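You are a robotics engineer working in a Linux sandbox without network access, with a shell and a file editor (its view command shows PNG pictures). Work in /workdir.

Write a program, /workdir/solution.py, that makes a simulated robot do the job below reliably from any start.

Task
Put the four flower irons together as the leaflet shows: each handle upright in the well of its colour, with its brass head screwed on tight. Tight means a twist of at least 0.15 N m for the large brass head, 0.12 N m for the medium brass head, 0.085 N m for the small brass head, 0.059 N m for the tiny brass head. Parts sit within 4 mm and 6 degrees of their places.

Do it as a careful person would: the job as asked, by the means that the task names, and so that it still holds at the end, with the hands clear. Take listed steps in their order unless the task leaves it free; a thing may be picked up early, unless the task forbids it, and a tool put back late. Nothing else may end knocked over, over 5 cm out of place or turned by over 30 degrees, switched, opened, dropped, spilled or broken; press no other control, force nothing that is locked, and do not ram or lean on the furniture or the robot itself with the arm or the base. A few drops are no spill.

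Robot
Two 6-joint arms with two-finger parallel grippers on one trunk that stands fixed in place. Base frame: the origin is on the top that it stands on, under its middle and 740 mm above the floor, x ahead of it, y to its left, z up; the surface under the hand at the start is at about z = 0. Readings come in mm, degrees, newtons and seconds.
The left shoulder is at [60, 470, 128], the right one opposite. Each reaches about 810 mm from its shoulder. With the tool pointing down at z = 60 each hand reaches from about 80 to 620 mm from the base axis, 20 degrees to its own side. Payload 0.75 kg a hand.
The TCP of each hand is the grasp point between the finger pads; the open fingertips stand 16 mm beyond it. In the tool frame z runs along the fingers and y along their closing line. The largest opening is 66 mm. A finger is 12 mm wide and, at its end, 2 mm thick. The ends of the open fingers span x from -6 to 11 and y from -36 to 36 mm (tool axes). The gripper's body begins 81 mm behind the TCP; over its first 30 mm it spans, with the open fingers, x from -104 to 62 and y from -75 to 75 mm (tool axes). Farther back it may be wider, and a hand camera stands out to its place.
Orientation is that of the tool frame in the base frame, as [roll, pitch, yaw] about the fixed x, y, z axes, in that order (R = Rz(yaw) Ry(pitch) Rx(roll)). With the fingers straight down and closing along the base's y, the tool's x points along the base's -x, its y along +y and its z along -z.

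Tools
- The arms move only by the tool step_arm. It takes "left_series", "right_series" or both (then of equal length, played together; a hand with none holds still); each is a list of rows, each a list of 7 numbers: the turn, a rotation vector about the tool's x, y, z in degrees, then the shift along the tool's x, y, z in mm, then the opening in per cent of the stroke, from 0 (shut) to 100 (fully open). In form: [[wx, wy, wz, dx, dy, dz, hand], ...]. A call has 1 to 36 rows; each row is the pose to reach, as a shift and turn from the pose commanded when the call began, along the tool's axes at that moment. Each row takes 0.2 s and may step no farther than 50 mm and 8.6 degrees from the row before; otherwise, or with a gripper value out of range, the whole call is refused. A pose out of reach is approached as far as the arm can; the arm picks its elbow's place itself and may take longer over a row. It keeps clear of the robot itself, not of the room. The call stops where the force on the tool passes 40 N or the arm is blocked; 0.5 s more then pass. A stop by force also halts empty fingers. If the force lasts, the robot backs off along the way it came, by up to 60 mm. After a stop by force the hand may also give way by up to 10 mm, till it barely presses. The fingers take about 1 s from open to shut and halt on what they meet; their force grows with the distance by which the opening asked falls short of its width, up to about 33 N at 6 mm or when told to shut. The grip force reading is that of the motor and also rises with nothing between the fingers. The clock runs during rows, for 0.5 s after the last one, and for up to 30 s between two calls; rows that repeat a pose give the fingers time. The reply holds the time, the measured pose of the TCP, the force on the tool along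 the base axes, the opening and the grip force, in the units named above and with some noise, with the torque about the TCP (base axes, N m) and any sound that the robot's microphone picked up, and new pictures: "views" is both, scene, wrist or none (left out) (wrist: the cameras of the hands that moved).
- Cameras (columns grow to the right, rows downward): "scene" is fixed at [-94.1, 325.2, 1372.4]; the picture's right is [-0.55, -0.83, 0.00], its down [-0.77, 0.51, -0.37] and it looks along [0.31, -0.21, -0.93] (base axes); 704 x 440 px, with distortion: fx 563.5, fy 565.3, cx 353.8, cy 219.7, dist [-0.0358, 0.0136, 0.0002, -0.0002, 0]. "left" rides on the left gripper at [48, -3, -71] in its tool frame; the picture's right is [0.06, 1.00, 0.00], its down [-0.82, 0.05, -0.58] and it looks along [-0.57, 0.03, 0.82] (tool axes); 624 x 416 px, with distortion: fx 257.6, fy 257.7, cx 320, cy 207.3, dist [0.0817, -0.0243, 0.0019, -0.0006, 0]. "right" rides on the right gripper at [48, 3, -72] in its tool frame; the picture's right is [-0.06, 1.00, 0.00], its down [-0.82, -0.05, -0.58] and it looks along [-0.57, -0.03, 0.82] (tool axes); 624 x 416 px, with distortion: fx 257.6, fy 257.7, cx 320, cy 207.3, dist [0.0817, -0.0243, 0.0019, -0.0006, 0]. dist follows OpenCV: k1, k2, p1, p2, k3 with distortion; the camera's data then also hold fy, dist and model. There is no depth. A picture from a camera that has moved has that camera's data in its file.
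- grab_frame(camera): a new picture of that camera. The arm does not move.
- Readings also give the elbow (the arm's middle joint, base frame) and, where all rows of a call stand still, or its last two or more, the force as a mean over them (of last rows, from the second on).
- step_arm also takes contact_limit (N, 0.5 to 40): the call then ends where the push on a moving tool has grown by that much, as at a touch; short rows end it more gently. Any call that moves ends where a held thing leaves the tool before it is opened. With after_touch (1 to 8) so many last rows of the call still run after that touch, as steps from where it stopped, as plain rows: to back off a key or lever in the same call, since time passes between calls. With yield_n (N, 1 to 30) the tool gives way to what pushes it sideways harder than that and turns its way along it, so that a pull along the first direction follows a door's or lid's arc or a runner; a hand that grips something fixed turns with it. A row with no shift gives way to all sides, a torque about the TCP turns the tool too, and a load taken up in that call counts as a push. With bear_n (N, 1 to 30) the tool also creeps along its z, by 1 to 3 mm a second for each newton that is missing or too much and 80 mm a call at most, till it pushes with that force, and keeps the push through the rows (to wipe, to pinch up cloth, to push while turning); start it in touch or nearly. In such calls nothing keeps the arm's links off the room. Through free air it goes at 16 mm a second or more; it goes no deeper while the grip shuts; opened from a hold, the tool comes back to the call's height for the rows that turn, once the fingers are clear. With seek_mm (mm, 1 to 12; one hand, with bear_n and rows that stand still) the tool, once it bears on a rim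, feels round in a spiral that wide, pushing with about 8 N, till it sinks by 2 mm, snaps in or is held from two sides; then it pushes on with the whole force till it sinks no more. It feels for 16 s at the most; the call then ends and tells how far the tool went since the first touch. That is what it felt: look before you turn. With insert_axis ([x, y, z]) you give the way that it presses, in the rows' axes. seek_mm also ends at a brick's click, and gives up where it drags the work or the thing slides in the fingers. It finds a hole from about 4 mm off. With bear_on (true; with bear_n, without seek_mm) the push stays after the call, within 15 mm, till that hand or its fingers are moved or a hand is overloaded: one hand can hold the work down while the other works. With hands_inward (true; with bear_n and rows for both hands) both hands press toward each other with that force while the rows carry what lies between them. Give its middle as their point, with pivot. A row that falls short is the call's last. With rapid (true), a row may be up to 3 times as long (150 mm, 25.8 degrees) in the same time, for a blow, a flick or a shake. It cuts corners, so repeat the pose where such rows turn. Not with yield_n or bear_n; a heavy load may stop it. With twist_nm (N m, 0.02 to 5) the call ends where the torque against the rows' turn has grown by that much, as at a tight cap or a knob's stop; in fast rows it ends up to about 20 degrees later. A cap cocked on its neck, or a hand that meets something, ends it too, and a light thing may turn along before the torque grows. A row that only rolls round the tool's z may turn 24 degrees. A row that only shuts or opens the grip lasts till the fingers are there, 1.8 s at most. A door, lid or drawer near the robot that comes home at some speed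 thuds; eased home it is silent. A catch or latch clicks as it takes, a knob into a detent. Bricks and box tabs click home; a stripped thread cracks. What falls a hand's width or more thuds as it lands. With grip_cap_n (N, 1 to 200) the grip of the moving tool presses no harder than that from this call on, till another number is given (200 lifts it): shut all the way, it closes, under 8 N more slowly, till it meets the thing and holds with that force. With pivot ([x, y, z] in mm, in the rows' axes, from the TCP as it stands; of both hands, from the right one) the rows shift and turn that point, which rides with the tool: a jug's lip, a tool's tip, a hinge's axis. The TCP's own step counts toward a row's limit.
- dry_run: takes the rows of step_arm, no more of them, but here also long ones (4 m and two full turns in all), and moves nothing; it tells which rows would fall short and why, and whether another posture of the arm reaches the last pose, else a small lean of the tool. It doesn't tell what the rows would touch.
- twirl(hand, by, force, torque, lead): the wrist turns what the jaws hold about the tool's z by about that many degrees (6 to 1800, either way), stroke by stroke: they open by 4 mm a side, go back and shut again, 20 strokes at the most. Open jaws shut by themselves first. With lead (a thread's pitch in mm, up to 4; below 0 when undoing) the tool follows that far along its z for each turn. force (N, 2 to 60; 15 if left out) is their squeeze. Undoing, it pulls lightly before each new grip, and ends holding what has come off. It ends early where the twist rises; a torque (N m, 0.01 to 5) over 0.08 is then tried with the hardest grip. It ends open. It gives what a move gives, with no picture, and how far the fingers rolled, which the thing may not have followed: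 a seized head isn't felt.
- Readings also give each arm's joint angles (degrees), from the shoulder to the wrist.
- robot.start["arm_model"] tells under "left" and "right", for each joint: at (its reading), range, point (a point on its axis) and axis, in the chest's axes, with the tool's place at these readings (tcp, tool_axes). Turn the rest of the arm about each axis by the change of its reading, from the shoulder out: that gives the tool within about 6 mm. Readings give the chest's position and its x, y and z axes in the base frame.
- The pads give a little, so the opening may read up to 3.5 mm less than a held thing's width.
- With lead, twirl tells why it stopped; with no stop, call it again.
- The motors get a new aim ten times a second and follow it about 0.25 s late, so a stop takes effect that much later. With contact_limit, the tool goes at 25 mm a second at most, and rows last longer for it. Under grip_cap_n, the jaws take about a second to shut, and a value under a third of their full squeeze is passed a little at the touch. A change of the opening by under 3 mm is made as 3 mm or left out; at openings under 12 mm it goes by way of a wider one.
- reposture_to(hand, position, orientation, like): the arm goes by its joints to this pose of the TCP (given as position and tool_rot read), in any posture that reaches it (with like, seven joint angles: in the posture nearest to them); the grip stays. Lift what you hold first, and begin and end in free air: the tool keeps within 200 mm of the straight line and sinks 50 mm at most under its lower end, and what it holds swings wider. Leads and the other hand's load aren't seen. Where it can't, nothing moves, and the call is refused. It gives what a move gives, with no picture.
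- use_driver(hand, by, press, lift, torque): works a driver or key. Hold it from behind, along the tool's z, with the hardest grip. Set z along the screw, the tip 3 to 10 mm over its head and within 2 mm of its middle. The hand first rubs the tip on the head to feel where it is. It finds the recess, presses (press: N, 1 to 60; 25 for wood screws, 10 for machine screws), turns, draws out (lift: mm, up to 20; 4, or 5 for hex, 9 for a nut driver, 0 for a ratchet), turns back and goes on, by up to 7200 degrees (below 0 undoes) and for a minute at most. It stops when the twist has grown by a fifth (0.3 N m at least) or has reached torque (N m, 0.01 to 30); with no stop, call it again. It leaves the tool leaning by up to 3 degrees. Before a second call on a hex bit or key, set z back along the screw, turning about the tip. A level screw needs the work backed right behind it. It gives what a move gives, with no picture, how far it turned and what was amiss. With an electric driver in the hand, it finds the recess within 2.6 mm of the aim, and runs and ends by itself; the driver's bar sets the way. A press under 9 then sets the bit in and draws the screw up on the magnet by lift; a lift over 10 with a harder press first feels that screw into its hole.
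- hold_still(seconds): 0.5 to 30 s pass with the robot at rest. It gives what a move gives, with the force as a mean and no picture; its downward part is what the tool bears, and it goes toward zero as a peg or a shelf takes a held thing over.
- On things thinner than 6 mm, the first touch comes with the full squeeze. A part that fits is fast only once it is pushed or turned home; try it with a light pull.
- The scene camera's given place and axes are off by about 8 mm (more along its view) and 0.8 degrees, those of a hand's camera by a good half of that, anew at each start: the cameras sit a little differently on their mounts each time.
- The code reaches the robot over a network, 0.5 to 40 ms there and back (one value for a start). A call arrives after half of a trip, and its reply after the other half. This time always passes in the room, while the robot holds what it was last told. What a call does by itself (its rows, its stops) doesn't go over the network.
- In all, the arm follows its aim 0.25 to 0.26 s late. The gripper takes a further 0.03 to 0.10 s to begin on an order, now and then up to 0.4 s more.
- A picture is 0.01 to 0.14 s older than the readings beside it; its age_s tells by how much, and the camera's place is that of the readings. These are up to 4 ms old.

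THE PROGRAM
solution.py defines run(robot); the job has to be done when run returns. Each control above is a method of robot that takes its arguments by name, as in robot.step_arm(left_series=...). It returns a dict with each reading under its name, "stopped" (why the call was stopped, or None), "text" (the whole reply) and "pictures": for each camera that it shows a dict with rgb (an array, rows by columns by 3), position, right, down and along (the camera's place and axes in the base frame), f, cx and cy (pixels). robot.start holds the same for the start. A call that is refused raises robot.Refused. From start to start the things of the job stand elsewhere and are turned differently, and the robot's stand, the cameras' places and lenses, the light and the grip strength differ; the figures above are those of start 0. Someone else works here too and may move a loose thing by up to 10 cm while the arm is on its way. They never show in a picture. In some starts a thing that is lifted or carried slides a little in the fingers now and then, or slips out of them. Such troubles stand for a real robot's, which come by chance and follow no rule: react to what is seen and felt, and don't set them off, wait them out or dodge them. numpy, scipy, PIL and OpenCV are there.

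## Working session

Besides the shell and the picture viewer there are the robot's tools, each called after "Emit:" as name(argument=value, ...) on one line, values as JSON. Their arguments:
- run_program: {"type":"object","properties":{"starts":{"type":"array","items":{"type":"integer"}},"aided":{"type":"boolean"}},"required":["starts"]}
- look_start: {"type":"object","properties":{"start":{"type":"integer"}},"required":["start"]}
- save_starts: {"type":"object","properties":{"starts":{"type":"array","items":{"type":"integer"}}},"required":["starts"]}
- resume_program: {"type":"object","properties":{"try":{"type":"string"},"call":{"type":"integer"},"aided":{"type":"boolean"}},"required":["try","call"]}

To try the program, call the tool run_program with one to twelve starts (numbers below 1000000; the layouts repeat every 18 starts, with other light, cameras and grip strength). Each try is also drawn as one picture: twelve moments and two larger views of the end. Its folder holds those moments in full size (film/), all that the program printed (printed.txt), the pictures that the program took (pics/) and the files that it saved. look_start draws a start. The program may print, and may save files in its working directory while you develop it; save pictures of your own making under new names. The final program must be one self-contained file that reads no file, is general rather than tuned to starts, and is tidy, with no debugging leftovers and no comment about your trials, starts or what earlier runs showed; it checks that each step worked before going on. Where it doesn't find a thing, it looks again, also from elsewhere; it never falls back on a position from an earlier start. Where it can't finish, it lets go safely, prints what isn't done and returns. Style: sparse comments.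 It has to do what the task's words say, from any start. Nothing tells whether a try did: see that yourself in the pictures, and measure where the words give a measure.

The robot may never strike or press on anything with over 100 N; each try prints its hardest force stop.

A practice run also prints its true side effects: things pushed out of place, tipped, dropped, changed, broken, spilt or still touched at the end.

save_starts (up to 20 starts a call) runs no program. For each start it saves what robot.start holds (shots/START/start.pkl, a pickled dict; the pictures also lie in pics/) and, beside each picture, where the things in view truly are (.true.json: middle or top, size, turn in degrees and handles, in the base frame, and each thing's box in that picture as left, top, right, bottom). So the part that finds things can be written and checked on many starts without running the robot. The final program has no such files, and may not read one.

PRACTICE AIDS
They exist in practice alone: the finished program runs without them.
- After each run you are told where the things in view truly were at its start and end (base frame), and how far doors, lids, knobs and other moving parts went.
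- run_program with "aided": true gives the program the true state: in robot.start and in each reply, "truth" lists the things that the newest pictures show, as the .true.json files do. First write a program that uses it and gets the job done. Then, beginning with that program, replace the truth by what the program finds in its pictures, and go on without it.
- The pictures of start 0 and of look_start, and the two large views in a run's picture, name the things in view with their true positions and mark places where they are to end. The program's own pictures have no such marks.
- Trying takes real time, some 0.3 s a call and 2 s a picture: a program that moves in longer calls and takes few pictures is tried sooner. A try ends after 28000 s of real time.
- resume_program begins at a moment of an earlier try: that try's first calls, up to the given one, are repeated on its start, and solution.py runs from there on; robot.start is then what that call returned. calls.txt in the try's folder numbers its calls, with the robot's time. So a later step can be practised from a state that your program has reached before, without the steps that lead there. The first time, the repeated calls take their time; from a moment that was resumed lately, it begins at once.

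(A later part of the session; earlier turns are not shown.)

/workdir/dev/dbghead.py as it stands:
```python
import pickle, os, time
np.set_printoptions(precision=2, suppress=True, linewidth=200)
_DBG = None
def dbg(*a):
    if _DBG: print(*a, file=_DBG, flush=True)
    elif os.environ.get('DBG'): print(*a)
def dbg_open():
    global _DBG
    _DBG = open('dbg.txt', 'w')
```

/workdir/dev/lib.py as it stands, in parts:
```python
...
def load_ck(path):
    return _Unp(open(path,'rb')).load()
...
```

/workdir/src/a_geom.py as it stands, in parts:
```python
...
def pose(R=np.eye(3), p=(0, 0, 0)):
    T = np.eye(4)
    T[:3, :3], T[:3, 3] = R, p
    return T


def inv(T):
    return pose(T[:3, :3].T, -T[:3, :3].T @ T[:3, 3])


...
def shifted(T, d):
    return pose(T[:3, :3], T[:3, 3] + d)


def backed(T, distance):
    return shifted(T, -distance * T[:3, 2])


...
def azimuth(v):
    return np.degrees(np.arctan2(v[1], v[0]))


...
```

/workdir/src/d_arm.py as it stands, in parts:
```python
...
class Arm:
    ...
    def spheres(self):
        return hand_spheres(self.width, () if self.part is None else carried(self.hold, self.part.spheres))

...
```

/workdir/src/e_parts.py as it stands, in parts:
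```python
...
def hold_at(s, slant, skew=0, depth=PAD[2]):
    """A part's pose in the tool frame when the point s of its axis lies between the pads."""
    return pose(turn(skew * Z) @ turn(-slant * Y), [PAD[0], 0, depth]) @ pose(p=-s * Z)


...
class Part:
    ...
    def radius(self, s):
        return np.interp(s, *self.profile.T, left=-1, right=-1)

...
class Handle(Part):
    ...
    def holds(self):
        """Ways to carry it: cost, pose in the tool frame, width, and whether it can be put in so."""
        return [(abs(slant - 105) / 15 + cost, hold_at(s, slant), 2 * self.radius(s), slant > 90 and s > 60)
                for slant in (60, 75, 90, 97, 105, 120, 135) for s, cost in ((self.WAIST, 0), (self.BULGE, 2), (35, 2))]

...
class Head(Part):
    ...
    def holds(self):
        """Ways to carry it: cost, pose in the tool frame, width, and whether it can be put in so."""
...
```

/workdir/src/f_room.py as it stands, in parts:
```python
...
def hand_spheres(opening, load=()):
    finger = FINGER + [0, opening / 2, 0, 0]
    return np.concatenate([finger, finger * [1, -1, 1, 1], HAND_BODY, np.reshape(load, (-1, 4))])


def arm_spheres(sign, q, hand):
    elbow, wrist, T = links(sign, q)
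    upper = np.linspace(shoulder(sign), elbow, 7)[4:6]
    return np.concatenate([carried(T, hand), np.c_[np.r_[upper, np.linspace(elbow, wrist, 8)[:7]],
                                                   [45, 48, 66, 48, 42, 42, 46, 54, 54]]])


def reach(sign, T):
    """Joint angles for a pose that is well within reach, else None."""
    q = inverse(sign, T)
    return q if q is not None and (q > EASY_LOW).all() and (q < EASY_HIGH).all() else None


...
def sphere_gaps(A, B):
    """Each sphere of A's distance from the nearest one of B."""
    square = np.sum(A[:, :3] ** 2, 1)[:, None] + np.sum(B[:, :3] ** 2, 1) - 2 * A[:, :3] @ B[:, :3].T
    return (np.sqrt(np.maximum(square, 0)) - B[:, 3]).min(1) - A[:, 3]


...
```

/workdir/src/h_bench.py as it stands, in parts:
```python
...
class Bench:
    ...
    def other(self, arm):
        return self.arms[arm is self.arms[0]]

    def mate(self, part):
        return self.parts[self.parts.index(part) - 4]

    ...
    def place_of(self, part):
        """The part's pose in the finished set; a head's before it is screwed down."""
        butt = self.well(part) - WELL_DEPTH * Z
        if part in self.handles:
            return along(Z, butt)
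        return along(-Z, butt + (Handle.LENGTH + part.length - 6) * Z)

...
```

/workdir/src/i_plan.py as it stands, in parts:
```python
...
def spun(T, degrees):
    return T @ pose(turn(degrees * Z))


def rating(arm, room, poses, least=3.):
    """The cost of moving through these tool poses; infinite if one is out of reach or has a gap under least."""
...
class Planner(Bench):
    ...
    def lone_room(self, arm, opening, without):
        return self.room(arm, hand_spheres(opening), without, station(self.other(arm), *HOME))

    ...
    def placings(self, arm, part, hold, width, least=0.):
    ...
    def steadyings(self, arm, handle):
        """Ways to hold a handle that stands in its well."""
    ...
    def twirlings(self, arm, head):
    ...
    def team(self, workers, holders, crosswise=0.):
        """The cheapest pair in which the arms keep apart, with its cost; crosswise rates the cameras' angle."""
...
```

```bash
cd /workdir; export OMP_NUM_THREADS=1; cat src/e_parts.py | sed -n 1,140p; cat > /tmp/t2.py <<'E'
exec(open('dev/lib.py').read())
np.set_printoptions(precision=1,suppress=True)
job,n,truth=load_ck('runs/042_start2005/ck_step_775.pkl')
head=job.heads[3]; handle=job.mate(head)
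head.T=job.place_of(head)
arm=job.arms[1]
tw=job.twirlings(arm,head)[0]; st=job.steadyings(job.other(arm),handle)
n=len(tw.spheres)//9
for b in st:
    g=sphere_gaps(tw.spheres,b.spheres); k=g.argmin(); g2=sphere_gaps(b.spheres,tw.spheres); j=g2.argmin()
    print('cost %.1f'%b.cost,b.pose[:3,2]*10,b.pose[:3,0]*10,b.pose[2,3].round(),g.reshape(9,n).min(1),k%n-n,tw.spheres[k],j-len(b.spheres),b.spheres[j])
E
python3 /tmp/t2.py
```

```text
# ------------------------------------------------------- handles and heads

PAD, EYE = np.array([2., 0, 7]), np.array([48., 0, -72])  # the middle of the pads and the camera, in the tool frame


def hold_at(s, slant, skew=0, depth=PAD[2]):
    """A part's pose in the tool frame when the point s of its axis lies between the pads."""
    return pose(turn(skew * Z) @ turn(-slant * Y), [PAD[0], 0, depth]) @ pose(p=-s * Z)


def pivots(*degrees):
    """Turns of a held part about the line between the pads, in the tool frame."""
    return [pose(turn(a * Y), PAD) @ pose(p=-PAD) for a in degrees]


class Part:
    """A turned part along the z axis of its pose T; the profile holds (z, radius)."""

    def __init__(self, name, colour, profile):
        self.name, self.colour, self.profile = name, colour, np.array(profile, float)
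        self.T, self.lost = None, True

    def radius(self, s):
        return np.interp(s, *self.profile.T, left=-1, right=-1)

    def flanks(self, eye, s):
        """Outline points beside the axis, with tangents and normals, in the part's frame."""
        r, slope = self.radius(s), (self.radius(s + 0.4) - self.radius(s - 0.4)) / 0.8
        towards = unit(eye * [1, 1, 0])
        cos = (r + slope * (eye[2] - s)) / max(norm(eye[:2]), 1e-3)
        s, r, slope, cos = (np.tile(a[abs(cos) < 0.9], 2)[:, None] for a in (s, r, slope, cos))
        side = np.repeat([1, -1], len(s) // 2)[:, None]
        radial = cos * towards + side * np.sqrt(1 - cos ** 2) * np.cross(Z, towards)
        return s * Z + r * radial, unit(Z + slope * radial), unit(radial - slope * Z)

    def end(self, eye, rings, way):
        """Outline points round a convex end."""
        sight = unit(rings[0, 0] * Z - eye)
        across = unit(np.cross(sight, Z))
        a = np.radians(np.linspace(-60, 60, 9))[:, None]
        out = np.cos(a) * way * np.cross(across, sight) + np.sin(a) * across
        best = rings[(out[:, 2:] * rings[:, 0] + norm(out[:, :2])[:, None] * rings[:, 1]).argmax(1)]
        return best[:, :1] * Z + best[:, 1:] * unit(out * [1, 1, 0]), np.cross(out, sight), out

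    def outline(self, eye):
        P, tangent, outward = (np.concatenate(a) for a in zip(*self.contours(eye)))
        ray = P[:, None] + unit(eye - P)[:, None] * np.arange(4, 130, 3)[:, None]
        seen = ~(norm(ray[..., :2]) < self.radius(ray[..., 2]) - 0.15).any(1)
        return P[seen], tangent[seen], outward[seen]


class Handle(Part):
    LENGTH, PAINT, BULGE, WAIST, FERRULE_RADIUS = 132., 118., 98., 74., 9.6
    length, girth, roundness, shaft, thick, middle = LENGTH, 12., 0.6, (4, 114), (10, 105), WAIST
    spheres = chain(12 * Z, 120 * Z, 14)

    def __init__(self, colour):
        super().__init__(colour + ' handle', colour, [
            (0, 8.5), (2, 11.3), (7, 13.3), (14, 13.5), (48, 13.5), (self.WAIST, 10.4), (self.BULGE, 14),
            (self.PAINT, 10), (self.PAINT + 0.1, self.FERRULE_RADIUS), (self.LENGTH, self.FERRULE_RADIUS)])

    def lookalikes(self, T):
        return [T, T @ pose(turn(180 * X), self.PAINT * Z)]

    def lying(self, T):
        """T made level, or None if it is not nearly so."""
        middle = apply(T, self.middle * Z)
        if abs(T[2, 2]) < 0.2 and middle[2] < 32:
            axis = unit(T[:3, 2] * [1, 1, 0])
            return along(axis, np.r_[middle[:2], np.clip(middle[2], 14, 23)] - self.middle * axis)

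    def holds(self):
        """Ways to carry it: cost, pose in the tool frame, width, and whether it can be put in so."""
        return [(abs(slant - 105) / 15 + cost, hold_at(s, slant), 2 * self.radius(s), slant > 90 and s > 60)
                for slant in (60, 75, 90, 97, 105, 120, 135) for s, cost in ((self.WAIST, 0), (self.BULGE, 2), (35, 2))]

    def contours(self, eye):
        radial = np.array([heading(azimuth(eye) + a) for a in range(-48, 49, 12)])
        return [self.flanks(eye, np.arange(9, 116, 3.)), self.end(eye, self.profile[:3], -1),
                (self.PAINT * Z + 10 * radial, np.cross(Z, radial), np.tile(Z, (len(radial), 1)))]


class Head(Part):
    STEM, STUD = 59., 7.
    roundness, thick, middle = 1., (0, 0), 0.

    def __init__(self, size, ball, stud, tight):
        self.ball, self.stud, self.stem, self.tight = ball / 2, stud / 2, stud / 2 + 1.5, tight
        self.length = self.ball + self.STEM
        self.girth, self.shaft = self.ball, (self.ball + 5, self.length - self.STUD)
        arc = np.linspace(np.pi, np.arcsin(self.stem / self.ball), 24)
        shoulder_at = self.length - self.STUD
        self.spheres = np.r_[[[0, 0, 0, self.ball]], chain((self.ball + 4) * Z, (self.length - 3) * Z, self.stem + 1)]
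        self.twist, self.inspected = 0., False
        super().__init__(size + ' head', 'brass', [
            *zip(self.ball * np.cos(arc), self.ball * np.sin(arc)), (shoulder_at, self.stem),
            (shoulder_at + 0.1, self.stud), (self.length - 1.2, self.stud), (self.length, self.stud - 1.2)])

    @property
    def tightened(self):
        return self.twist > 1.3 * self.tight

    def lookalikes(self, T):
        return [T]

    def lying(self, T):
        """T as it rests on the table, or None if it is not nearly so."""
        if T[2, 3] < self.ball + 8 and abs(T[2, 2]) < 0.45:
            axis = unit(T[:3, 2] * [1, 1, 0]) - Z * (self.ball - self.stud) / self.length
            return along(axis, np.r_[T[:2, 3], self.ball])

    def stud_shows(self, hold, margin):
        """Whether the hand's camera sees the stud, by so many degrees, beside the ball."""
        ball, stud = apply(hold, [0 * Z, (self.length - 10) * Z]) - EYE
        return angle(ball, stud) > np.degrees(np.arcsin(self.ball / norm(ball))) + margin

    def holds(self):
        """Ways to carry it: cost, pose in the tool frame, width, and whether it can be put in so."""
        ways, depth = [], max(7, 18.5 - self.ball)
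        for slant, skew in itertools.product((80, 95, 72, 65, 110, 50, 30, 8, -12, -25), (0, -18, 18, -35, 35)):
            hold = hold_at(0, slant, skew, depth)
            if skew == 0 or slant > 60 and self.ball * heading(skew)[0] - self.stem > 11 * abs(heading(skew)[1]):
                ways.append((min(abs(slant - 80) / 40, 1.5) + abs(skew) / 20, hold, 2 * self.ball,
                             skew == 0 and self.stud_shows(hold, 5)))
        depth = max(7, 17.5 - self.ball + (self.ball + 16) * (self.ball - self.stud) / self.length)
        return ways + [(2 + (self.ball / 15) ** 3 + abs(abs(slant) - 80) / 40, hold_at(self.ball + 16, slant, 0, depth),
                        2 * self.stem, False) for slant in (-110, -95, -80, -65, 65, 80, 95, 110)]

    def contours(self, eye):
        sight, k = unit(eye), self.ball / norm(eye)
        u = unit(np.cross(sight, Z))
        a = np.radians(np.arange(0, 360, 10))[:, None]
        out = np.cos(a) * u + np.sin(a) * np.cross(sight, u)
        P = self.ball * (k * sight + np.sqrt(max(1 - k * k, 0)) * out)
        away = P[:, 2] < 0.8 * self.ball
        contours = [(P[away], np.cross(sight, out)[away], out[away]),
                    self.flanks(eye, np.arange(self.ball + 3, self.length - self.STUD - 1, 2.5))]
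        stud = [self.flanks(eye, self.length - np.array([5.5, 4, 2.5])), self.end(eye, self.profile[-4:], 1)]
        return contours + stud * int(eye[2] > 25)
cost 3.1 [ 8.1 -3.  -5. ] [-4.7  1.7 -8.7] 113.0 [-21.2  -6.   -4.4 -21.9 -14.  -20.  -15.7 -17.5 -13.1] -99 [ 198.3 -113.3  252.     0. ] -14 [ 183.  -108.8  249.7   38. ]
cost 4.7 [ 8.5 -1.5 -5. ] [-4.9  0.9 -8.7] 113.0 [-21.4  -1.8  -7.8 -18.8 -15.6 -13.2 -15.1 -22.7 -14.5] -47 [ 193.6 -126.2  252.     0. ] -14 [ 180.2 -119.2  249.7   38. ]
cost 5.4 [ 7.  -1.2 -7.1] [-7.   1.2 -7.1] 114.0 [-25.7 -20.8 -24.8 -27.6 -32.  -24.  -20.2 -24.8 -35.6] -44 [ 218.5 -125.2  263.     0. ] -14 [ 218.4 -125.9  260.7   38. ]
cost 6.0 [ 8.1 -3.  -5. ] [ 4.7 -1.7  8.7] 110.0 [12.  22.8 24.1 12.5 12.4 13.4 25.1 14.3 11.7] -71 [ 219.4 -115.7  210.     0. ] -13 [ 188.2 -110.7  193.3   24. ]
cost 7.9 [ 6.6 -2.4 -7.1] [ 6.6 -2.4  7.1] 112.0 [-14.   -1.4  -0.1 -13.  -12.1 -10.3   2.5  -8.7 -13.4] -73 [ 219.3 -118.1  210.     0. ] -13 [ 210.8 -118.9  204.9   24. ]
cost 6.1 [ 7.  -1.2 -7.1] [ 7.  -1.2  7.1] 112.0 [-11.2   1.8  -3.2 -14.8 -15.   -7.2   0.5 -12.5 -10.4] -119 [ 215.2 -128.7  210.     0. ] -13 [ 209.3 -124.3  204.9   24. ]
cost 6.1 [ 8.1 -3.  -5. ] [-4.7  1.7 -8.7] 89.0 [-11.3   1.6   2.9 -11.4  -6.2  -9.4   7.5  -7.7  -7.4] -105 [ 203.2 -116.8  241.     0. ] -14 [ 183.  -108.8  225.7   38. ]
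cost 5.9 [ 7.  -1.2 -7.1] [-7.   1.2 -7.1] 90.0 [-30.9 -21.9 -27.5 -27.7 -30.5 -28.2 -20.4 -30.7 -33.1] -56 [ 220.8 -126.   241.     0. ] -14 [ 218.4 -125.9  236.7   38. ]
cost 9.6 [ 6.6 -2.4 -7.1] [ 6.6 -2.4  7.1] 88.0 [-2.5  6.6  7.6 -1.8 -4.1 -3.1  6.5 -2.3 -4.7] -79 [ 225.  -119.5  194.     0. ] -13 [ 210.8 -118.9  180.9   24. ]
cost 8.8 [ 7.  -1.2 -7.1] [ 7.  -1.2  7.1] 88.0 [-0.6  9.   5.2 -3.3 -5.2 -0.9  4.9 -4.2 -4. ] -127 [ 221.9 -128.9  194.     0. ] -13 [ 209.3 -124.3  180.9   24. ]
```

```bash
cd /workdir; export OMP_NUM_THREADS=1; cat > /tmp/t3.py <<'E'
exec(open('dev/lib.py').read())
np.set_printoptions(precision=1,suppress=True)
job,n,truth=load_ck('runs/042_start2005/ck_step_775.pkl')
head=job.heads[3]; handle=job.mate(head)
head.T=job.place_of(head)
arm=job.arms[1]; other=job.arms[0]
tw=job.twirlings(arm,head)[0]
for s in (handle.BULGE,handle.WAIST):
    width=2*handle.radius(s); room=job.lone_room(other,width+20,[handle,head])
    for slant in list(range(93,140,4))+[-k for k in range(97,140,4)]:
        row=[]
        for spin in range(0,360,3):
            G=spun(job.place_of(handle),spin)@inv(hold_at(s,slant))
            c=rating(other,room,[G,backed(G,38)])
            if c<np.inf:
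                q=reach(other.sign,G)
                S=arm_spheres(other.sign,q,hand_spheres(width))
                row.append('%d:%.1f/%.0f'%(azimuth(G[:3,2]),c,sphere_gaps(tw.spheres,S).min()))
        print(s,slant,*row)
E
python3 /tmp/t3.py
```

```text
98.0 93
98.0 97
98.0 101
98.0 105
98.0 109
98.0 113
98.0 117 -23:2.9/-14 -21:3.3/-14
98.0 121 -23:3.1/-24 -21:2.6/-25 -18:2.2/-24 -14:2.0/-25 -12:2.5/-24 -9:3.0/-25 -5:3.3/-26
98.0 125 -23:3.1/-33 -21:2.6/-34 -18:2.2/-33 -14:2.0/-34 -12:1.8/-33 -9:1.9/-33 -5:2.3/-35
98.0 129 -18:3.0/-32 -14:2.3/-32 -12:2.0/-32 -9:1.9/-32 -5:2.7/-32
98.0 133 -12:3.0/-32 -9:2.8/-32
98.0 137
98.0 -97
98.0 -101
98.0 -105
98.0 -109
98.0 -113
98.0 -117 -27:3.4/16 -24:3.1/16
98.0 -121 -24:2.9/9 -20:2.5/10 -18:2.1/10 -15:2.3/10 -12:3.0/9 -2:4.9/9
98.0 -125 -24:3.1/2 -20:2.5/3 -18:2.2/3 -15:1.9/3 -11:1.9/2 -9:1.9/2 -6:2.4/2
98.0 -129 -24:3.1/-5 -20:2.6/-4 -18:2.2/-4 -15:2.0/-4 -11:1.8/-5 -9:1.9/-5 -6:2.6/-5
98.0 -133 -20:2.6/-11 -18:2.2/-10 -15:2.0/-11 -12:1.8/-11 -9:2.1/-12
98.0 -137 -15:2.7/-17 -11:2.4/-18 -9:2.7/-18
74.0 93
74.0 97
74.0 101
74.0 105
74.0 109
74.0 113
74.0 117
74.0 121 -23:3.4/-14 -21:2.9/-14 -18:2.7/-14 -14:2.8/-14
74.0 125 -23:3.1/-24 -21:2.8/-24 -18:2.5/-24 -14:2.3/-24 -12:2.1/-24 -9:2.2/-24 -5:2.5/-24 -3:3.4/-25
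74.0 129 -21:3.3/-32 -18:2.5/-32 -14:2.3/-32 -12:2.2/-32 -9:2.1/-31 -5:2.3/-31
74.0 133 -14:2.8/-32 -12:2.3/-32 -9:2.2/-32 -5:2.7/-33
74.0 137 -12:3.5/-33 -9:2.9/-33 -5:3.4/-33
74.0 -97
74.0 -101
74.0 -105
74.0 -109
74.0 -113
74.0 -117
74.0 -121 -24:3.4/19 -20:3.0/19 -18:3.5/20 -15:3.5/19
74.0 -125 -27:3.5/12 -24:3.2/12 -20:2.9/12 -18:2.5/12 -15:2.3/12 -11:2.1/12 -9:2.5/12 -6:2.9/12 -2:3.6/12
74.0 -129 -27:3.3/5 -24:2.9/5 -20:2.7/5 -18:2.5/6 -15:2.3/5 -11:2.2/5 -9:2.1/5 -6:2.2/5
74.0 -133 -20:2.7/-2 -18:2.4/-1 -15:2.3/-2 -12:2.2/-2 -9:2.2/-2 -6:2.6/-2
74.0 -137 -18:3.0/-7 -15:2.3/-8 -11:2.2/-8 -9:2.4/-8 -6:3.1/-8
```

```bash
cd /workdir; export OMP_NUM_THREADS=1; cat > /tmp/t4.py <<'E'
exec(open('dev/lib.py').read())
import time,sys
np.set_printoptions(precision=1,suppress=True)
job,n,truth=load_ck('runs/042_start2005/ck_step_775.pkl')
print(job.leaflet[:3,3], job.block[:3,3])
job.block=None; leaf=job.leaflet.copy(); st0=job.stand.copy()
for x in (222,233,245,283,322,333,345):
  for y in (58,69,119,169,180):
    job.stand=pose(p=[x,y-99,0]); job.leaflet=shifted(leaf,job.stand[:3,3]-st0[:3,3])
    for p in job.parts: p.T=None
    row=[]
    for h in job.handles:
        head=job.mate(h)
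        best=[]
        for arm in job.arms:
            best.append(sum(len(job.placings(arm,h,hold,w,3))>0 for c,hold,w,fits in h.holds() if fits))
        h.T=job.place_of(h); head.T=job.place_of(head)
        t=time.time()
        teams=[]
        for arm in job.arms:
            tw=job.twirlings(arm,head); st=job.steadyings(job.other(arm),h) if tw else []
            g=max([sphere_gaps(tw[0].spheres,b.spheres).min() for b in st],default=-99)
            teams.append('%4.1f/%3.0f'%(job.team(tw,st)[0],g))
        row.append('%d,%d '%tuple(best)+' '.join(teams))
    print(x,y,' | '.join(row),flush=True)
E
time python3 /tmp/t4.py; for d in runs/04[012]_start*; do grep -h -m1 -i 'stand' $d/dbg.txt | head -1; done | head -5
```

```text
[448. -30.   0.] [ 324.6 -324.4    0. ]
222 58 8,8  3.1/ 44  8.4/ 47 | 6,8  4.4/ 47  5.8/ 47 | 2,8  inf/-99  inf/ -5 | 0,8  inf/-99  inf/ -5
222 69 8,8  3.7/ 44  inf/-99 | 6,8  3.9/ 47  4.9/ 47 | 5,8  8.7/ 51  6.6/ 20 | 1,8  inf/-99  inf/ -5
222 119 8,8  3.4/ 44  inf/-99 | 8,8  4.2/ 46  9.0/ 47 | 6,8  4.1/ 48  5.6/ 48 | 2,8  inf/-99  inf/ -5
222 169 8,7  3.8/ 35  inf/-99 | 8,8  4.3/ 47  inf/-99 | 8,8  3.5/ 48  7.1/ 48 | 5,8  4.3/ 50  4.7/ 21
222 180 8,7  4.4/ 35  inf/-99 | 8,8  4.1/ 47  inf/-99 | 8,8  3.7/ 48  7.8/ 48 | 6,8  3.9/ 50  4.7/ 49
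233 58 8,8  3.3/ 44  8.5/ 47 | 6,8  4.5/ 47  5.1/ 47 | 2,8  inf/-99  inf/ -5 | 1,8  inf/-99  9.8/ 12
233 69 8,8  3.3/ 44  inf/-99 | 6,8  4.1/ 47  5.3/ 47 | 3,8  9.5/ 51 11.7/ 20 | 1,8  inf/-99  inf/ -5
233 119 8,8  3.7/ 44  inf/-99 | 8,8  4.5/ 47  9.8/ 47 | 6,8  3.7/ 48  5.7/ 48 | 2,8  inf/-99  inf/ -5
233 169 8,7  3.7/ 35  inf/-99 | 8,8  5.0/ 47  inf/-99 | 8,8  4.0/ 48  7.0/ 48 | 5,8  4.8/ 50  6.1/ 16
233 180 8,7  4.1/ 35  inf/-99 | 8,8  4.2/ 47  inf/-99 | 8,8  4.0/ 48  8.1/ 48 | 6,8  3.5/ 49  6.0/ 49
245 58 8,8  3.6/ 44  8.7/ 47 | 6,8  3.8/ 47  5.3/ 47 | 4,8  inf/-99  9.5/  9 | 2,8  inf/-99  8.8/ 21
245 69 8,8  3.3/ 44  inf/-99 | 8,8  4.3/ 47  5.4/ 47 | 4,8  inf/-99 10.3/  9 | 2,8  inf/-99  8.7/ 21
245 119 8,8  3.5/ 44  inf/-99 | 8,8  4.1/ 47 10.5/ 47 | 6,8  3.7/ 48  5.4/ 48 | 4,8  inf/-99 10.1/ 11
245 169 8,7  4.2/ 34  inf/-99 | 8,8  4.1/ 47  inf/-99 | 8,8  4.1/ 48  7.7/ 48 | 5,8  4.9/ 51  7.9/ 49
245 180 8,7  3.9/ 34  inf/-99 | 8,8  4.3/ 47  inf/-99 | 8,8  3.6/ 48  9.0/ 48 | 5,8  3.6/ 50  8.1/ 49
283 58 8,8  3.7/ 45  inf/-99 | 8,8  6.2/ 48  5.2/ 46 | 5,8  inf/-99  6.4/ 21 | 3,8  inf/-99  4.7/ 21
283 69 8,8  3.6/ 45  inf/-99 | 8,8  4.4/ 47  5.8/ 47 | 5,8  inf/-99  6.1/ 20 | 3,8  inf/-99  5.2/ 21
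283 119 8,8  4.2/ 45  inf/-99 | 8,8  4.7/ 47  inf/-99 | 8,8  5.6/ 49  5.1/ 48 | 5,8  inf/-99  6.1/ 21
283 169 8,8  4.0/ 44  inf/-99 | 8,8  4.3/ 47  inf/-99 | 8,8  4.3/ 48  9.2/ 48 | 6,8  7.5/ 53  5.1/ 49
283 180 8,8  3.8/ 44  inf/-99 | 8,8  4.5/ 46  inf/-99 | 8,8  4.4/ 48 11.0/ 48 | 7,8  5.9/ 52  5.2/ 49
322 58 8,8  3.7/ 45  inf/-99 | 8,8  7.9/ 49  6.4/ 47 | 8,8  inf/-99  4.6/ 48 | 6,8  inf/-99  5.2/ 50
322 69 8,8  3.2/ 45  inf/-99 | 8,8  6.9/ 48  7.8/ 47 | 8,8  inf/-99  4.9/ 48 | 6,8  inf/-99  5.1/ 50
322 119 8,8  3.3/ 44  inf/-99 | 8,8  4.1/ 47  inf/-99 | 8,8  7.9/ 51  5.6/ 48 | 8,8  inf/-99  4.5/ 49
322 169 8,8  3.4/ 44  inf/-99 | 8,8  4.7/ 47  inf/-99 | 8,8  4.4/ 48  inf/-99 | 8,8  9.4/ 54  4.3/ 49
322 180 8,8  3.9/ 44  inf/-99 | 8,8  4.5/ 47  inf/-99 | 8,8  4.4/ 48  inf/-99 | 8,8  8.3/ 53  4.3/ 49
333 58 8,8  3.4/ 45  inf/-99 | 8,8  8.8/ 49  6.9/ 47 | 8,8  inf/-99  4.4/ 48 | 6,8  inf/-99  5.0/ 49
333 69 8,8  3.3/ 44  inf/-99 | 8,8  8.2/ 49  8.1/ 47 | 8,8  inf/-99  4.6/ 48 | 6,8  inf/-99  4.8/ 50
333 119 8,8  3.7/ 45  inf/-99 | 8,8  4.8/ 47  inf/-99 | 8,8  8.4/ 51  6.1/ 48 | 8,8  inf/-99  4.6/ 49
333 169 8,8  3.4/ 44  inf/-99 | 8,8  4.1/ 47  inf/-99 | 8,8  4.5/ 48  inf/-99 | 8,8  inf/-99  4.1/ 50
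333 180 8,8  3.6/ 44  inf/-99 | 8,8  4.2/ 47  inf/-99 | 8,8  4.2/ 48  inf/-99 | 8,8  8.9/ 54  5.3/ 50
345 58 8,8  3.7/ 44  inf/-99 | 8,8 10.1/ 50  8.0/ 47 | 8,8  inf/-99  4.6/ 48 | 6,8  inf/-99  5.0/ 49
345 69 8,8  3.3/ 44  inf/-99 | 8,8  8.5/ 49  8.9/ 46 | 8,8  inf/-99  4.2/ 48 | 6,8  inf/-99  4.8/ 49
345 119 8,8  3.3/ 45  inf/-99 | 8,8  4.1/ 47  inf/-99 | 8,8  9.1/ 52  7.1/ 48 | 8,8  inf/-99  4.1/ 49
345 169 8,8  3.7/ 44  inf/-99 | 8,8  4.3/ 47  inf/-99 | 8,8  4.7/ 48  inf/-99 | 8,8  inf/-99  4.5/ 50
345 180 8,8  3.6/ 44  inf/-99 | 8,8  4.2/ 47  inf/-99 | 8,8  4.2/ 48  inf/-99 | 8,8  9.9/ 54  5.4/ 49
real	2m35.210s
user	2m24.019s
sys	0m10.212s
```

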